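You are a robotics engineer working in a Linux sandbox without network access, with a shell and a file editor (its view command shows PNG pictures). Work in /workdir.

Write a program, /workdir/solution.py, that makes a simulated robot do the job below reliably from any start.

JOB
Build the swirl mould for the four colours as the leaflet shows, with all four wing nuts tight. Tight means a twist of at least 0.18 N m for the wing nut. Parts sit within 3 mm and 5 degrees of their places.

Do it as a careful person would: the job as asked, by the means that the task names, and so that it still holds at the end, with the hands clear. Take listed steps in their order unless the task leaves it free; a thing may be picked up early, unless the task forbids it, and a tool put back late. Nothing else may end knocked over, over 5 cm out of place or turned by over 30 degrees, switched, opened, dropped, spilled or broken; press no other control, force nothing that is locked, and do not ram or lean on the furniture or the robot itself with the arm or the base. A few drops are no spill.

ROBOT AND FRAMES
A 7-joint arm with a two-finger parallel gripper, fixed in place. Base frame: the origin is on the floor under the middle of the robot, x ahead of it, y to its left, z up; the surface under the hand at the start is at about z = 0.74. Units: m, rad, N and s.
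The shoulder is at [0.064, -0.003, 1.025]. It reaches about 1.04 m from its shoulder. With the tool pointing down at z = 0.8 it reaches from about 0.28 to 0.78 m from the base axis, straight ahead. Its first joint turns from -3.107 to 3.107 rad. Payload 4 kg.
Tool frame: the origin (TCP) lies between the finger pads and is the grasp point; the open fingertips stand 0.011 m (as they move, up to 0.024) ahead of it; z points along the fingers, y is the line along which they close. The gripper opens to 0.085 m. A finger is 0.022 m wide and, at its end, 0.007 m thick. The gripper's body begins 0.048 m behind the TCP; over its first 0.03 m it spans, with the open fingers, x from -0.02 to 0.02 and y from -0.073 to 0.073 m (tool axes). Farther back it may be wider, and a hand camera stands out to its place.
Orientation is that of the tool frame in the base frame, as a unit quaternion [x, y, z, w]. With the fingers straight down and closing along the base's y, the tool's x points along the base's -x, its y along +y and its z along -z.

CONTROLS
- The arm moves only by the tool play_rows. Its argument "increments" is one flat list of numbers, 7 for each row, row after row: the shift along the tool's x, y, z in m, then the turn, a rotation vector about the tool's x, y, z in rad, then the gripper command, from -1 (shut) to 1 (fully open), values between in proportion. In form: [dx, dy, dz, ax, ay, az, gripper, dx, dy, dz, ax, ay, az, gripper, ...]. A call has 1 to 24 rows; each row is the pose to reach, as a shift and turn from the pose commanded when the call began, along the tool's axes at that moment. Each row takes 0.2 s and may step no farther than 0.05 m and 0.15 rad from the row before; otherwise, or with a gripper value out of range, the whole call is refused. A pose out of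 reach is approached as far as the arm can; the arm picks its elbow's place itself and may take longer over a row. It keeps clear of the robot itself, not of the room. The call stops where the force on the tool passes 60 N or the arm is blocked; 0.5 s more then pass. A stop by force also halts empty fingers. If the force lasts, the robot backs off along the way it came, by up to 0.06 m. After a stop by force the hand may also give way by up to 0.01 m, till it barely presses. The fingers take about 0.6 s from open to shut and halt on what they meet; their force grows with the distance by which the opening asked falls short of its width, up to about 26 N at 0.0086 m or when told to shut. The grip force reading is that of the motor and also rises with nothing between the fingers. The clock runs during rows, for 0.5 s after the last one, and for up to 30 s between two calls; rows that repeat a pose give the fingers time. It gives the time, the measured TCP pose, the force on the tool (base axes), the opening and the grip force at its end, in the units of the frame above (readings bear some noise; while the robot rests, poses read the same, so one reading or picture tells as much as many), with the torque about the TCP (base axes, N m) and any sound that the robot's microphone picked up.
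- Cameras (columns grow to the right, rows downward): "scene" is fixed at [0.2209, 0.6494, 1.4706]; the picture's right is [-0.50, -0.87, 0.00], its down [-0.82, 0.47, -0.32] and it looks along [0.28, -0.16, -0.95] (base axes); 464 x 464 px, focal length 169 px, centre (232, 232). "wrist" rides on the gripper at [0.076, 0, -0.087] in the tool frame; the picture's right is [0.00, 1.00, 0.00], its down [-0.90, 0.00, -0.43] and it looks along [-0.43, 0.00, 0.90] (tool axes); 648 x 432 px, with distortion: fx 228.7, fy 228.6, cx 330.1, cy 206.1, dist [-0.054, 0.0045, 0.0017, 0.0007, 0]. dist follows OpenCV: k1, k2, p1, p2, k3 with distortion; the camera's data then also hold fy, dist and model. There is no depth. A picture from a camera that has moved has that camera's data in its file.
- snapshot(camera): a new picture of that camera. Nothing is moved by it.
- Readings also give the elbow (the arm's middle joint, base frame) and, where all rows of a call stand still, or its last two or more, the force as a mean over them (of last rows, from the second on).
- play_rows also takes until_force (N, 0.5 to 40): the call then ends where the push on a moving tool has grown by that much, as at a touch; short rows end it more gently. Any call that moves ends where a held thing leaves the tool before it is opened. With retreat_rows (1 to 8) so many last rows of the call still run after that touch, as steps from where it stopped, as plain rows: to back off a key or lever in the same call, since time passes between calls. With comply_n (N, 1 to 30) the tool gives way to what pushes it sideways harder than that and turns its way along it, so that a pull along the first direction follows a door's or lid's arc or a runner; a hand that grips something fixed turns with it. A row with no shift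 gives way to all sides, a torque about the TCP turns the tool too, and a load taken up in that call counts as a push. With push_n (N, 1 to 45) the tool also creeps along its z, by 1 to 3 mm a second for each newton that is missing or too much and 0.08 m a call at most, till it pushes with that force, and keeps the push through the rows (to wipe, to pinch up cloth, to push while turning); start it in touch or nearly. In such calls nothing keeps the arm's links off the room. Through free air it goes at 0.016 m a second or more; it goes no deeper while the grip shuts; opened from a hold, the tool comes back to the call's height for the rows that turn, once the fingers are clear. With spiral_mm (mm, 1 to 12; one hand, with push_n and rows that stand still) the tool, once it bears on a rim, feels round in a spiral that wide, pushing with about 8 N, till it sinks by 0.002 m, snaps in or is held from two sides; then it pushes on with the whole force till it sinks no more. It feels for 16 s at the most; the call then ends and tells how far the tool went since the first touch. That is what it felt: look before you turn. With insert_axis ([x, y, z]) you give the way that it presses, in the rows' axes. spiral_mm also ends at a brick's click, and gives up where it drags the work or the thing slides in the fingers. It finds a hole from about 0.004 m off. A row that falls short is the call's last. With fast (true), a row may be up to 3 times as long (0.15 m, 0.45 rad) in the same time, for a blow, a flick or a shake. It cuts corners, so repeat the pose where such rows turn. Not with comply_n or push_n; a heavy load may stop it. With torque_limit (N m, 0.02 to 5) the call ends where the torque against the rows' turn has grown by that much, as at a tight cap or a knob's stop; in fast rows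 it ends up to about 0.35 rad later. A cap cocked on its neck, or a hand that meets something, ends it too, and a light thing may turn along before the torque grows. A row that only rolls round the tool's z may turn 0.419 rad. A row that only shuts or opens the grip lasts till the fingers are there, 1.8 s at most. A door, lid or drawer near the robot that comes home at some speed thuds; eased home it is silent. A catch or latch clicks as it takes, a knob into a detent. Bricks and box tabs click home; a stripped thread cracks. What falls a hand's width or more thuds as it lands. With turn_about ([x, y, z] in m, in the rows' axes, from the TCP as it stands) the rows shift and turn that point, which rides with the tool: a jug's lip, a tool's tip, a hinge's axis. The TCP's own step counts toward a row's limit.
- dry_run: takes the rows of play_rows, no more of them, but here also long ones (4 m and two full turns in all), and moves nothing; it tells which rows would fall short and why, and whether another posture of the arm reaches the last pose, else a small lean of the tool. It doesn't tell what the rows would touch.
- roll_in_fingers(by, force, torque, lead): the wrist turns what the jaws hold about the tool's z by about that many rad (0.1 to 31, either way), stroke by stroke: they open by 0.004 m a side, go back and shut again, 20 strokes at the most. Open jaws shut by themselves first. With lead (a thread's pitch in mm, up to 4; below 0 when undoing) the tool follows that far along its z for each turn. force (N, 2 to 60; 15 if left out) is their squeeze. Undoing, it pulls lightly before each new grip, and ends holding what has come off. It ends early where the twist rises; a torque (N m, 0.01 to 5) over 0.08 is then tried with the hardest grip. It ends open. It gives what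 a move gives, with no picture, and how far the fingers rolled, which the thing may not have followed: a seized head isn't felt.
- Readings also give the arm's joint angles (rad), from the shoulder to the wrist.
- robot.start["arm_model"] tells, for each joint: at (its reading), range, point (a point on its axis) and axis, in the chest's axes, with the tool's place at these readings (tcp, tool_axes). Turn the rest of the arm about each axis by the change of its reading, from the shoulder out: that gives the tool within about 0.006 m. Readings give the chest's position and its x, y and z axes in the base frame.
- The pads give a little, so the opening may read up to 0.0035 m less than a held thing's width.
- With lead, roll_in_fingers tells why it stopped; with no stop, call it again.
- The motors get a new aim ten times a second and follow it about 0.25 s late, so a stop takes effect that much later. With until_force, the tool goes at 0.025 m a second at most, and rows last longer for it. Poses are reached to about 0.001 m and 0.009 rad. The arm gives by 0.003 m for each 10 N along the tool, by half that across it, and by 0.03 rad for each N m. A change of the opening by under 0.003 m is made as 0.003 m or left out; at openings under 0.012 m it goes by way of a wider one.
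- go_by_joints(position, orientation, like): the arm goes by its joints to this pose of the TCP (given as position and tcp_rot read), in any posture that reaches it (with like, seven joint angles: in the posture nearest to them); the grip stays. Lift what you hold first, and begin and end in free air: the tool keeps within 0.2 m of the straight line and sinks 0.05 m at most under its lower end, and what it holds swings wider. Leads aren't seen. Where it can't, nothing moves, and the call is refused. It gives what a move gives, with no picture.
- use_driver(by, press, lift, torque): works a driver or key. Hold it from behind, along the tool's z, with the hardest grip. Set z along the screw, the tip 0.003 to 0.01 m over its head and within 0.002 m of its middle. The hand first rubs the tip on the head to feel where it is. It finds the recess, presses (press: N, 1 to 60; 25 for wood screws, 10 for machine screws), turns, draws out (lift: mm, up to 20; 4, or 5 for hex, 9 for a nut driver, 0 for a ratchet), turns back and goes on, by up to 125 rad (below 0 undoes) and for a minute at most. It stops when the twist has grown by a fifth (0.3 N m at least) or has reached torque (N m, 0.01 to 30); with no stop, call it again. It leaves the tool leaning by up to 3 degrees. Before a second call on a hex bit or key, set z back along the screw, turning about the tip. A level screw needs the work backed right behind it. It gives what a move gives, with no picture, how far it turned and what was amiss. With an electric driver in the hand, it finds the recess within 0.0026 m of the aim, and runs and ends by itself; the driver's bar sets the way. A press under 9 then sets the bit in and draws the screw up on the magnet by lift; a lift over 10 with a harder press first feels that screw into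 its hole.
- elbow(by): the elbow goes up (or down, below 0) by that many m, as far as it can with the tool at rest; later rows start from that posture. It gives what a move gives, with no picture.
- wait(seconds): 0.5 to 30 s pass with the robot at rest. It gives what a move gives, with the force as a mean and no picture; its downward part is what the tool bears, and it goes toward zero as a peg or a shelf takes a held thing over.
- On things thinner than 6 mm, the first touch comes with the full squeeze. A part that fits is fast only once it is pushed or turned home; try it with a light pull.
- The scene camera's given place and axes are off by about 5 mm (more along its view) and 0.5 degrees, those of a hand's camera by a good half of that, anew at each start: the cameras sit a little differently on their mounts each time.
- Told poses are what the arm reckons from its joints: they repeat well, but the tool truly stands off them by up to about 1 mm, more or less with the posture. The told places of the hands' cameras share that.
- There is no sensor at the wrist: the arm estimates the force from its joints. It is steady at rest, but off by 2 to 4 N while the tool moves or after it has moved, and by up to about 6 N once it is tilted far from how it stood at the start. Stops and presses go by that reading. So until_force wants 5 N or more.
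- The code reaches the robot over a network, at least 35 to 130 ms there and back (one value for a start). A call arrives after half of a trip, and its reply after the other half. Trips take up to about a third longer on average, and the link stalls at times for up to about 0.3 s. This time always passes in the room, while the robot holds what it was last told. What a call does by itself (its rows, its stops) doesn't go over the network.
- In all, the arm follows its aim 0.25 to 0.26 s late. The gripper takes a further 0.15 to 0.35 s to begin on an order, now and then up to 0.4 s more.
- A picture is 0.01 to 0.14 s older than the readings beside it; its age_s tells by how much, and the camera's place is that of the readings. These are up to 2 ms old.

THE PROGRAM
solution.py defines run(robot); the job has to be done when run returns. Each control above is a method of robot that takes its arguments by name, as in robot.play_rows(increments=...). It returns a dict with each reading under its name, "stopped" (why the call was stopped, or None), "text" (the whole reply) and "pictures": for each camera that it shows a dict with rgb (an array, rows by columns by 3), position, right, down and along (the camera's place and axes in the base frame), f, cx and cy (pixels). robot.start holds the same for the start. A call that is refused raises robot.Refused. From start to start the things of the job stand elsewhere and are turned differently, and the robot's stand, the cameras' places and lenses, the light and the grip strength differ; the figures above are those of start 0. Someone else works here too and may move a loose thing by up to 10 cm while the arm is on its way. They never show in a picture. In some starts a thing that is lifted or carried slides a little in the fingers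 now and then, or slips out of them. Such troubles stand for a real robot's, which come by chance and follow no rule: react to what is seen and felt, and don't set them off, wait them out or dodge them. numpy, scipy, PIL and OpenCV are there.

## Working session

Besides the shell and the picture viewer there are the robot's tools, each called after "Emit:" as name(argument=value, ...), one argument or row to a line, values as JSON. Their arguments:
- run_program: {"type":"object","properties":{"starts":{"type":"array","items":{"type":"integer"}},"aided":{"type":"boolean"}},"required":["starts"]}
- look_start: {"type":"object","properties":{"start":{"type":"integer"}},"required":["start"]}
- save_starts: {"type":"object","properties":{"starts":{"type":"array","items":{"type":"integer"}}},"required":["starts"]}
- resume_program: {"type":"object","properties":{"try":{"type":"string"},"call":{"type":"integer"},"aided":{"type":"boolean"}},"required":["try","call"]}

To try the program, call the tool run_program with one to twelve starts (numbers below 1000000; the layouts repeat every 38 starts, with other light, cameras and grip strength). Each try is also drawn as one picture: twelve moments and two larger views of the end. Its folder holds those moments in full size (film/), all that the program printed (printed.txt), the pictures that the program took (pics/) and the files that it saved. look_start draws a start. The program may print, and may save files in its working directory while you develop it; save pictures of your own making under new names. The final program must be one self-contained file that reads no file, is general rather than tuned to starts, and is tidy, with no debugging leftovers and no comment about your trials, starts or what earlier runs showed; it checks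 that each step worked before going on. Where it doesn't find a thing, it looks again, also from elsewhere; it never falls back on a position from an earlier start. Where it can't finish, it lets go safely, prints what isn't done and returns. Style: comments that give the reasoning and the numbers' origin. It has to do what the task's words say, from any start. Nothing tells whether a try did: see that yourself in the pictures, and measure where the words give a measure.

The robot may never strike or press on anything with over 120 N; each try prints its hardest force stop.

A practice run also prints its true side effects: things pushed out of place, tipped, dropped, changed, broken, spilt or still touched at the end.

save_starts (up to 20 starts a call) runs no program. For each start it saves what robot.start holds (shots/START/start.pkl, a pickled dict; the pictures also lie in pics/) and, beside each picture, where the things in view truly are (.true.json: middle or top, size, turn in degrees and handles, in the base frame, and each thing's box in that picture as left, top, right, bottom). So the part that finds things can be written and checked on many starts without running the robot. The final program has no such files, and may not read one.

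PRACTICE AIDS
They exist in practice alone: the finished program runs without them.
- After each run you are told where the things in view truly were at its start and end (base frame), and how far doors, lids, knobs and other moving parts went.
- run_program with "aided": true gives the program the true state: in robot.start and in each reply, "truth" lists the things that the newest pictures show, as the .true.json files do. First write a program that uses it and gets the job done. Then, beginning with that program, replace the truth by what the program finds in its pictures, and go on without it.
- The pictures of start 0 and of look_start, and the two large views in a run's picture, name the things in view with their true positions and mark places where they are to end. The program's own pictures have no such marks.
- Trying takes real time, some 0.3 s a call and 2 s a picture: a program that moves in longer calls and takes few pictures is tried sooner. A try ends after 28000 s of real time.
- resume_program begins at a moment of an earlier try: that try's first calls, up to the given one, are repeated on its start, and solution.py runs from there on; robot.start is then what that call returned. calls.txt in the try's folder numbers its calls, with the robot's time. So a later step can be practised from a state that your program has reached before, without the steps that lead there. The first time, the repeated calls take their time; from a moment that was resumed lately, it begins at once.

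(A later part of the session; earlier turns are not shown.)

View /workdir/v/a.png

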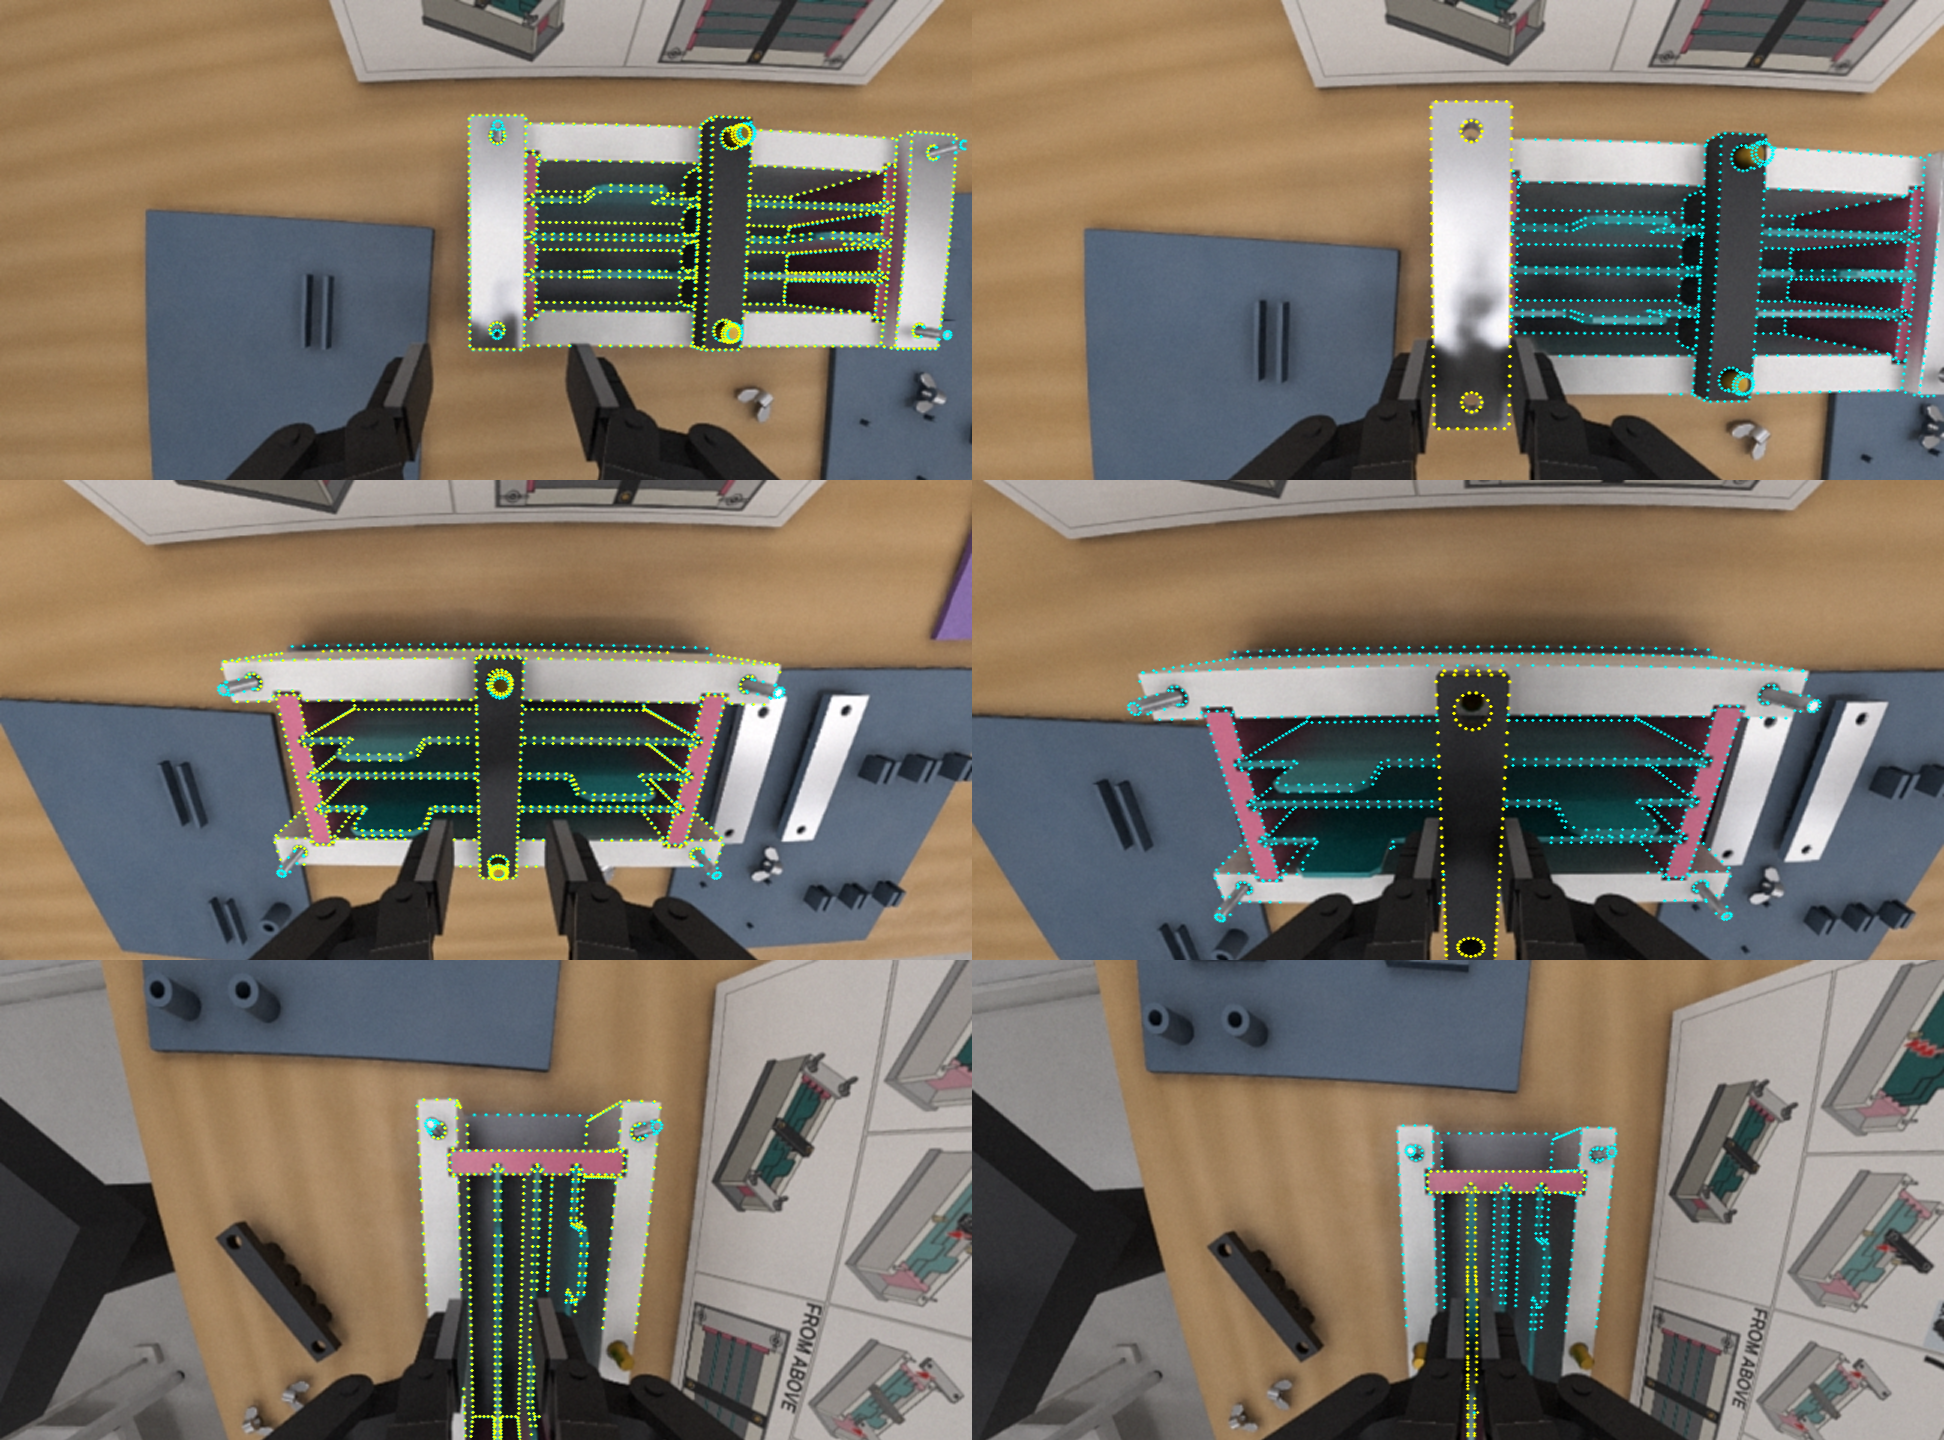

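```bash
cd /workdir && cat src/00_head.py src/10_geometry.py src/20_arm.py src/30_shapes.py
```

```text
"""Builds the swirl mould as its leaflet shows."""

import itertools
import math
from collections import namedtuple

import cv2
import numpy as np
from scipy.spatial.transform import Rotation


# ---------------------------------------------------------------------------
# Geometry. A pose is a 4 x 4 matrix; lengths are in m and angles in rad.
# ---------------------------------------------------------------------------

MM = 0.001
DEG = np.pi / 180
UP = np.array([0.0, 0.0, 1.0])


def pose(position=(0, 0, 0), turn=(0, 0, 0)):
    """Pose from a position and a rotation vector."""
    T = np.eye(4)
    T[:3, :3] = cv2.Rodrigues(np.asarray(turn, float))[0]
    T[:3, 3] = position
    return T


def shift(x=0.0, y=0.0, z=0.0):
    return pose((x, y, z))


def turn_x(angle):
    return pose(turn=(angle, 0, 0))


def turn_y(angle):
    return pose(turn=(0, angle, 0))


def turn_z(angle):
    return pose(turn=(0, 0, angle))


def inv(T):
    out = np.eye(4)
    out[:3, :3] = T[:3, :3].T
    out[:3, 3] = -T[:3, :3].T @ T[:3, 3]
    return out


def carry(T, points):
    """Points taken from the frame T into the frame that T is given in."""
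    return np.asarray(points) @ T[:3, :3].T + T[:3, 3]


def rotvec(T):
    return Rotation.from_matrix(T[:3, :3]).as_rotvec()


def moved(T, offset):
    """T shifted by an offset given in the outer frame."""
    return pose(offset) @ T


def at_height(T, z):
    return moved(T, (0, 0, z - T[2, 3]))


def between(A, B, share):
    """Pose that lies this share of the way from A to B."""
    step = inv(A) @ B
    return A @ pose(share * step[:3, 3], share * rotvec(step))


def gap(A, B):
    """Distance and angle between two poses."""
    step = inv(A) @ B
    return np.linalg.norm(step[:3, 3]), np.linalg.norm(rotvec(step))


def heading(vector):
    return np.arctan2(vector[1], vector[0])


def wrap(angle):
    return (angle + np.pi) % (2 * np.pi) - np.pi


def unit(vectors):
    return vectors / np.maximum(np.linalg.norm(vectors, axis=-1, keepdims=True), 1e-12)


def spaced(low, high, step):
    """Evenly spaced values from low to high, no farther apart than step."""
    return np.linspace(low, high, max(2, int(np.ceil((high - low) / step)) + 1))


def hand_pose(position, yaw, lean=0.0):
    """Tool pointing down, the camera looking towards yaw; lean tips the fingers that way too."""
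    return pose(position, (0, 0, yaw)) @ turn_y(np.pi - lean)


# ---------------------------------------------------------------------------
# The arm: what it can reach, and the calls that move it.
# ---------------------------------------------------------------------------

# From the arm model: where the first two axes cross, then the lengths up to the TCP.
SHOULDER = np.array([0.06, 0.0, 1.025])
UPPER_ARM, FOREARM, HAND = 0.4208, 0.3143, 0.3095
# The joints' ranges, drawn in so that plans keep off the stops and off a straight elbow or wrist.
JOINT_LOW = np.array([-2.9, -1.0, -2.9, 0.38, -2.6, 0.2, -2.95])
JOINT_HIGH = np.array([2.9, 2.1, 2.9, 2.45, 2.6, 1.98, 2.95])
WIDEST = 0.085
MOST_ROWS = 24
ROW_SHIFT, ROW_TURN = 0.045, 0.14  # a little under what one row may step
AIM_SHIFT, AIM_TURN = 0.6 * MM, 0.35 * DEG  # the arm rounds its aim by up to this much


def joints(T):
    """Joint angles that reach the tool pose with the elbow straight up, or None."""
    x, y, z = (T[:3, 3] - HAND * T[:3, 2] - SHOULDER).tolist()
    bend = (x * x + y * y + z * z - UPPER_ARM**2 - FOREARM**2) / (2 * UPPER_ARM * FOREARM)
    if abs(bend) > 1:
        return None
    swing, elbow = math.atan2(y, x), math.acos(bend)
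    pitch = math.atan2(math.hypot(x, y), z) - math.atan2(FOREARM * math.sin(elbow), UPPER_ARM + FOREARM * bend)
    a, b, c, d = math.cos(swing), math.sin(swing), math.cos(pitch + elbow), math.sin(pitch + elbow)
    rest = np.array([[a * c, b * c, -d], [-b, a, 0], [a * d, b * d, c]]) @ T[:3, :3]
    angles = np.array([swing, pitch, 0.0, elbow, math.atan2(-rest[1, 2], rest[0, 2]),
                       math.atan2(math.hypot(*rest[:2, 2]), rest[2, 2]), math.atan2(rest[2, 1], rest[2, 0])])
    return angles if ((JOINT_LOW < angles) & (angles < JOINT_HIGH)).all() else None


def to_polar(T):
    """A tool pose as azimuth, radius, height, roll and two tilts, all about the first joint's axis.

    The roll is close to the last joint's angle: 0 with the camera on the far side. So a straight
    line in these numbers neither crosses that joint's stop nor cuts in towards the robot.
    """
    out = T[:3, 3] - SHOULDER
    local = turn_z(-heading(out)) @ T
    tilt = unit(np.cross(-UP, local[:3, 2])) * np.arccos(np.clip(-local[2, 2], -1, 1))
    roll = heading((pose(turn=-tilt) @ local)[:3, 0])
    return np.array([heading(out), np.hypot(*out[:2]), T[2, 3], roll, *tilt[:2]])


def from_polar(azimuth, radius, height, roll, tilt_x=0.0, tilt_y=0.0):
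    return (shift(*SHOULDER[:2]) @ turn_z(azimuth) @ pose((radius, 0, height), (tilt_x, tilt_y, 0))
            @ turn_z(roll) @ turn_x(np.pi))


def arc(A, B):
    """Poses from A to B along an arc about the robot."""
    a, b = to_polar(A), to_polar(B)
    return [from_polar(*(a + share * (b - a))) for share in spaced(0, 1, 0.1 / max(np.abs(b - a).max(), 0.1))]


def rows_along(stops, step=ROW_SHIFT):
    """Rows through a chain of poses. They start and end gently, and peak at 1.3 times the mean speed."""
    times = np.cumsum([0] + [max(far / step, angle / ROW_TURN, 1e-6) for far, angle in map(gap, stops, stops[1:])])
    even = np.linspace(0, 1, int(1.3 * times[-1]) + 2)[1:]
    places = np.interp(times[-1] * (even - 0.3 * np.sin(2 * np.pi * even) / (2 * np.pi)), times, range(len(stops)))
    legs = np.minimum(places.astype(int), len(stops) - 2)
    return [between(stops[leg], stops[leg + 1], place - leg) for leg, place in zip(legs, places)]


def nearest_on(path, T):
    """The pose on a path that lies nearest to T. After a stop, the command stands there."""
    poses = [between(A, B, share) for A, B in zip(path, path[1:])
             for share in spaced(0, 1, 0.25 * MM / max(gap(A, B)[0], 0.05 * gap(A, B)[1], MM))]
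    return min(poses, key=lambda P: np.linalg.norm(P[:3, 3] - T[:3, 3]) + 0.05 * np.abs(P - T)[:3, :3].max())


class Arm:
    """Keeps track of the measured pose and of the commanded one, from which all rows count."""

    def __init__(self, robot):
        self.robot = robot
        self.jaws = WIDEST
        self.read(robot.start)
        self.aim = self.tcp

    def read(self, reply):
        self.reply = reply
        self.tcp = pose(reply["position"], Rotation.from_quat(reply["tcp_rot"]).as_rotvec())
        self.opening = reply["opening"]
        self.force = np.array(reply["force"])

    def call(self, control, **arguments):
        """Runs a control that leaves the arm at a pose of its own choosing."""
        self.read(control(**arguments))
        self.aim = self.tcp
        return self.reply["stopped"]

    def play(self, poses, jaws=None, **options):
        """Goes through the poses. Returns why the arm stopped early, or None."""
        if jaws is not None:
            self.jaws = float(np.clip(jaws, 0, WIDEST))
        for first in range(0, len(poses), MOST_ROWS):
            batch = poses[first:first + MOST_ROWS]
            steps = [inv(self.aim) @ T for T in batch]
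            rows = [[*step[:3, 3], *rotvec(step), 2 * self.jaws / WIDEST - 1] for step in steps]
            start = self.aim
            stopped = self.call(self.robot.play_rows, increments=np.ravel(rows).tolist(), **options)
            if stopped:
                self.aim = nearest_on([start, *batch], self.tcp)
                return stopped
            self.aim = batch[-1]
        return None

    def sync(self):
        """In free air the command lies within the rounding of the measured pose; this draws the record to it."""
        offset = np.clip(self.aim[:3, 3] - self.tcp[:3, 3], -AIM_SHIFT, AIM_SHIFT)
        turn = np.clip(rotvec(inv(self.tcp) @ self.aim), -AIM_TURN, AIM_TURN)
        self.aim = moved(self.tcp @ pose(turn=turn), offset)

    def go(self, target, jaws=None, step=ROW_SHIFT, **options):
        return self.play(rows_along([self.aim, target], step), jaws, **options)

    def set_jaws(self, jaws):
        """The fingers start up to 0.75 s late and take 0.6 s, hence the repeated rows."""
        return self.play([self.aim] * 5, jaws)


# ---------------------------------------------------------------------------
# Shapes. Sizes are written in mm, as measured on the parts in close pictures.
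# A set of boxes is an array k x 5 x 3: three axes, the centre and the half sizes.
# ---------------------------------------------------------------------------

TABLE = 0.74
NO_BOXES = np.zeros((0, 5, 3))


def box(x, y, z):
    """One box from its spans along the three axes, in mm."""
    low, high = np.sort([x, y, z]).T * MM
    return np.vstack([np.eye(3), (low + high) / 2, (high - low) / 2])[None]


def placed(boxes, T):
    out = boxes.copy()
    out[:, :4] = boxes[:, :4] @ T[:3, :3].T
    out[:, 3] += T[:3, 3]
    return out


def corners(boxes):
    signs = np.array(list(itertools.product((-1, 1), repeat=3)))
    return (boxes[:, None, 3] + (signs * boxes[:, None, 4]) @ boxes[:, :3]).reshape(-1, 3)


def clearance(A, B, most=0.03):
    """Least gap between two sets of boxes by separating axes, counted up to most. Below 0 they overlap."""
    offset = B[None, :, 3] - A[:, None, 3]
    radii = np.linalg.norm(A[:, 4], axis=1)
    outside = np.abs(np.einsum("abk,bik->abi", offset, B[:, :3])) - B[None, :, 4]
    i, j = np.nonzero(outside.max(2) - radii[:, None] < most)
    if not len(i):
        return most
    a, b = A[i], B[j]
    across = np.cross(a[:, :3, None], b[:, None, :3]).reshape(-1, 9, 3)
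    across = np.where(np.linalg.norm(across, axis=2, keepdims=True) > 1e-3, unit(across), a[:, :1])
    axes = np.concatenate([a[:, :3], b[:, :3], across], axis=1)
    spans = sum((np.abs(axes @ c[:, :3].transpose(0, 2, 1)) * c[:, None, 4]).sum(2) for c in (a, b))
    return min(most, (np.abs((axes * offset[i, j, None]).sum(2)) - spans).max(1).min())


def hidden(points, eye, boxes):
    """Which points have a box between them and the eye."""
    if not len(points) or not len(boxes):
        return np.zeros(len(points), bool)
    start = np.einsum("kij,kj->ki", boxes[:, :3], eye - boxes[:, 3])[..., None].astype(np.float32)
    way = (boxes[:, :3] @ (points - eye).T).astype(np.float32) + 1e-9
    half = (boxes[:, 4, :, None] - 0.2 * MM).astype(np.float32)
    one, other = (-half - start) / way, (half - start) / way
    enter, leave = np.minimum(one, other).max(1), np.maximum(one, other).min(1)
    return ((enter < leave) & (enter < 1) & (leave > 0)).any(0)


class Shape:
    """A rigid thing: boxes that enclose it, and samples of its edges and faces to find it by.

    Its origin lies under its middle as it stands in the mould, with x along its length.
    """

    def __init__(self, name, tint, step):
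        self.name, self.tint, self.step = name, tint, step
        self.boxes = NO_BOXES
        self.cores = NO_BOXES  # boxes that hide its own edges: those of a rod lie inside it
        self.edges = np.zeros((0, 4, 3))  # point, tangent, and the normals of the two faces that meet there
        self.radii = np.zeros(0)  # not 0 for a rod's outline, which lies that far to the side of the point
        self.faces = np.zeros((0, 2, 3))  # point and normal

    def add_edges(self, points, tangent, one, other, radius=0.0):
        rows = np.stack(np.broadcast_arrays(np.asarray(points) * MM, tangent, one, other), axis=1)
        self.edges = np.vstack([self.edges, rows])
        self.radii = np.append(self.radii, np.full(len(rows), radius * MM))

    def add_line(self, start, end, one, other, radius=0.0):
        count = max(1, round(np.linalg.norm(end - start) / self.step))
        self.add_edges(start + np.outer((np.arange(count) + 0.5) / count, end - start), unit(end - start),
                       one, other, radius)

    def block(self, x, y, z, seen=True):
        """A box. Where it is to be seen, its faces are sampled for their colour."""
        new = box(x, y, z)
        self.boxes, self.cores = np.vstack([self.boxes, new]), np.vstack([self.cores, new])
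        if seen:
            centre, half = new[0, 3:]
            counts = np.ceil(half / MM / self.step).astype(int)
            ticks = [h * ((2 * np.arange(n) + 1) / n - 1) for h, n in zip(half, counts)]
            for axis, side in itertools.product(range(3), (-1, 1)):
                grid = itertools.product(*ticks[:axis], [side * half[axis]], *ticks[axis + 1:])
                self.faces = np.vstack([self.faces, [(centre + p, side * np.eye(3)[axis]) for p in grid]])
        return self

    def prism(self, outline, span, on_edge=False):
        """Edges of an outline, given anticlockwise in (x, y) and drawn along z; on_edge: in (x, z), along y."""
        frame = np.array([[1, 0, 0], [0, 0, 1], [0, -1, 0]]) if on_edge else np.eye(3)
        flat = np.array(outline, float) @ frame[:2]
        sides = unit(np.roll(flat, -1, 0) - flat)
        normals = np.cross(sides, frame[2])
        low, high = np.outer(span, frame[2])
        for i, (start, end) in enumerate(zip(flat, np.roll(flat, -1, 0))):
            self.add_line(start + low, end + low, normals[i], -frame[2])
            self.add_line(start + high, end + high, normals[i], frame[2])
            if sides[i - 1] @ normals[i] > 0.8:  # a sharp outer corner
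                self.add_line(start + low, start + high, normals[i - 1], normals[i])
        return self

    def ring(self, x, y, z, diameter, facing, hole=True):
        """The rim of a hole or of a rod's end, in a face that looks up (1) or down (-1)."""
        angles = np.linspace(0, 2 * np.pi, max(10, round(6 * diameter / self.step)), endpoint=False)
        out = np.c_[np.cos(angles), np.sin(angles), 0 * angles]
        self.add_edges((x, y, z) + out * diameter / 2, np.cross(UP, out), facing * UP, facing * UP if hole else out)
        return self

    def bore(self, x, y, z, diameter):
        return self.ring(x, y, z[0], diameter, -1).ring(x, y, z[1], diameter, 1)

    def rod(self, x, y, z, diameter, seen=True):
        radius = diameter / 2
        for side in (-1, 1):
            self.add_line(np.array([x, y, z[0]], float), np.array([x, y, z[1]], float), UP, UP, side * radius)
        if seen:
            self.faces = np.vstack([self.faces, [(np.array([x, y, h]) * MM, 0 * UP) for h in spaced(*z, self.step)]])
        self.block((x - radius, x + radius), (y - radius, y + radius), z, seen=False)
        self.cores[-1, 4, :2] *= 0.7
        return self

    def slab(self, length, width, z, notches=()):
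        """A centred block with notches (middle, width, depth) in its +y side."""
        x, y = length / 2, width / 2
        outline = [(-x, -y), (x, -y), (x, y)]
        for middle, wide, deep in sorted(notches, reverse=True):
            outline += [(middle + wide / 2, y), (middle + wide / 2, y - deep),
                        (middle - wide / 2, y - deep), (middle - wide / 2, y)]
        return self.block((-x, x), (-y, y), z).prism(outline + [(-x, y)], z)


def mirrored(outline):
    return [(-x, z) for x, z in reversed(outline)]


PLATE, WALL_HEIGHT, STUD_TOP = 20, 70, 112
STUD_X, ROW_Y, END_X, PITCH = 126, 52, 110, 21
STUDS = list(itertools.product((-STUD_X, STUD_X), (-ROW_Y, ROW_Y)))

BASE = Shape("base", "grey", 8).slab(290, 132, (0, PLATE)).ring(0, ROW_Y, PLATE, 11, 1).ring(0, -ROW_Y, PLATE, 11, 1)
for stud in STUDS:
    BASE.rod(*stud, (PLATE, 87), 5, seen=False).rod(*stud, (87, STUD_TOP), 6, seen=False)
    BASE.ring(*stud, STUD_TOP, 4.5, 1, hole=False)

WALL = Shape("wall", "white", 6).slab(282, 20, (0, WALL_HEIGHT), [(-END_X, 14.6, 5), (END_X, 14.6, 5)])
WALL.bore(-STUD_X, 0, (0, WALL_HEIGHT), 8).bore(STUD_X, 0, (0, WALL_HEIGHT), 8).bore(0, 0, (0, WALL_HEIGHT), 12)

PIN = Shape("pin", "brass", 3).rod(0, 0, (0, 100), 10)
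for z, facing in ((0, -1), (100, 1)):  # both ends are chamfered by 1 mm
    PIN.ring(0, 0, z, 8, facing).ring(0, 0, z - facing, 10, facing, hole=False)

END = Shape("end", "pink", 4).slab(92, 12, (0, WALL_HEIGHT), [(x, 5.5, 5) for x in (-PITCH, 0, PITCH)])

TAB_X = 58
DIVIDER = Shape("divider", "teal", 5).block((-108, 108), (-1.5, 1.5), (0, 70)).block((39, 77), (-1.5, 1.5), (70, 96))
DIVIDER.prism([(-108, 0), (108, 0), (108, 70), (77, 70), (77, 92), (73, 96), (43, 96), (39, 92), (39, 70), (-108, 70)],
              (-1.5, 1.5), on_edge=True)

COMB = Shape("comb", "black", 4).slab(126, 22, (17, 28)).bore(-ROW_Y, 0, (17, 28), 11.6).bore(ROW_Y, 0, (17, 28), 11.6)
for tooth in np.array([-1.5, -0.5, 0.5, 1.5]) * PITCH:
    COMB.block((tooth - 8.25, tooth + 8.25), (-11, 11), (0, 17))
    COMB.prism([(tooth + x, z) for x, z in [(-8.25, 17), (-8.25, 4), (-5, 0), (5, 0), (8.25, 4), (8.25, 17)]],
               (-11, 11), on_edge=True)

BAR = Shape("bar", "steel", 4).slab(126, 30, (0, 8)).bore(-ROW_Y, 0, (0, 8), 8).bore(ROW_Y, 0, (0, 8), 8)

WING = [(7, 3.5), (11, 5), (17.3, 13), (17.3, 17.5), (14.5, 20.8), (9.5, 19), (6.3, 11)]
NUT = Shape("nut", "steel", 2).rod(0, 0, (0, 10.3), 14.6).bore(0, 0, (0, 10.3), 6)
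NUT.ring(0, 0, 0, 14.6, -1, hole=False).ring(0, 0, 10.3, 14.6, 1, hole=False)
for side, wing in ((1, WING), (-1, mirrored(WING))):
    NUT.block((8 * side, 17.3 * side), (-1.5, 1.5), (10, 20)).prism(wing, (-1.5, 1.5), on_edge=True)

# The parts come on two boards, whose holders stand in the fingers' way.
BOARD_TOP = 8
BOARD = Shape("board", "slate", 10).slab(250, 300, (0, BOARD_TOP))
WALL_BOARD = Shape("wall board", "slate", 10).slab(250, 300, (0, BOARD_TOP))
for y in (-115, -55):
    WALL_BOARD.block((86, 104), (y - 9, y + 9), (8, 33), seen=False)
for y in (-75, 75):
    WALL_BOARD.block((23, 47), (y - 30, y + 30), (8, 18), seen=False)
DIVIDER_BOARD = Shape("divider board", "slate", 10).slab(250, 300, (0, BOARD_TOP))
for x, y in itertools.product((27, 65, 103), (-72, 72)):
    DIVIDER_BOARD.block((x - 9, x + 9), (y - 10, y + 10), (8, 26), seen=False)
for x in (-95, -30):
    DIVIDER_BOARD.block((x - 10, x + 10), (30, 110), (8, 16), seen=False)
    for y in (-110, -50):
        DIVIDER_BOARD.block((x - 2, x + 2), (y - 2, y + 2), (8, 18), seen=False)

# The leaflet's sheet, drawn flat with its lower edge on the x axis.
LEAFLET = Shape("leaflet", "paper", 15).block((-210, 210), (0, 320), (-4, 0))
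LEAFLET.prism([(-210, 0), (210, 0), (210, 320), (-210, 320)], (-0.1, 0))


def fingertip(opening):
    """How far the tips stand ahead of the TCP: 11 mm when open, then more as the 57.5 mm links swing in."""
    return 0.011 + np.sqrt(0.0575**2 - (opening / 2 - 0.0057) ** 2) - 0.0441


def fingers(opening):
    """Boxes of both fingers in the tool frame: pad's end, pad's back, knuckle, inner links and the slanted outer link."""
    inner, tip = opening / 2 / MM, fingertip(opening) / MM
    knuckle = np.array([0, inner + 26, tip - 51])
    crank = np.array([0, 57 + 5 * opening / WIDEST, -64 - 23 * opening / WIDEST])
    link = knuckle - crank
    finger = np.vstack([box((-11, 11), (inner, inner + 7.5), (tip - 10, tip)),
                        box((-11, 11), (inner, inner + 14), (tip - 37, tip - 10)),
                        box((-20, 20), (inner, inner + 32), (tip - 57, tip - 37)),
                        box((-20, 20), (0, inner + 26), (-70, -48)), box((-20, 20), (0, 66), (-98, crank[2])),
                        placed(box((-14, 14), (-7, 7), (0, np.linalg.norm(link))),
                               pose(crank * MM, (np.arctan2(-link[1], link[2]), 0, 0)))])
    return np.vstack([finger, placed(finger, turn_z(np.pi))])


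def pads(opening):
    """The two pads as the hand camera sees them: 22 x 37.5 x 6.5, with rounded corners at the tip."""
    inner, tip = opening / 2 / MM, fingertip(opening) / MM
    shape = Shape("pads", "black", 2)
    for span in ((inner, inner + 6.5), (-inner - 6.5, -inner)):
        shape.prism([(-11, tip - 37.5), (11, tip - 37.5), (11, tip - 2), (9, tip), (-9, tip), (-11, tip - 2)], span, True)
        shape.block((-10, 10), span, (tip - 37.5, tip - 1), seen=False)
    return shape


# Behind the fingers: the gripper's body with its plug, the wrist with its own camera housing, the hand camera.
BODY = np.vstack([box((-38, 38), (-43, 43), (-150, -68)), box((-56, -28), (-30, 30), (-125, -80)),
                  box((-46, 46), (-46, 46), (-360, -150)), box((38, 85), (-65, 65), (-185, -140))])
CAMERA = box((30, 105), (-35, 35), (-122, -78))


def hand(opening):
    return np.vstack([fingers(opening), BODY, CAMERA])
```

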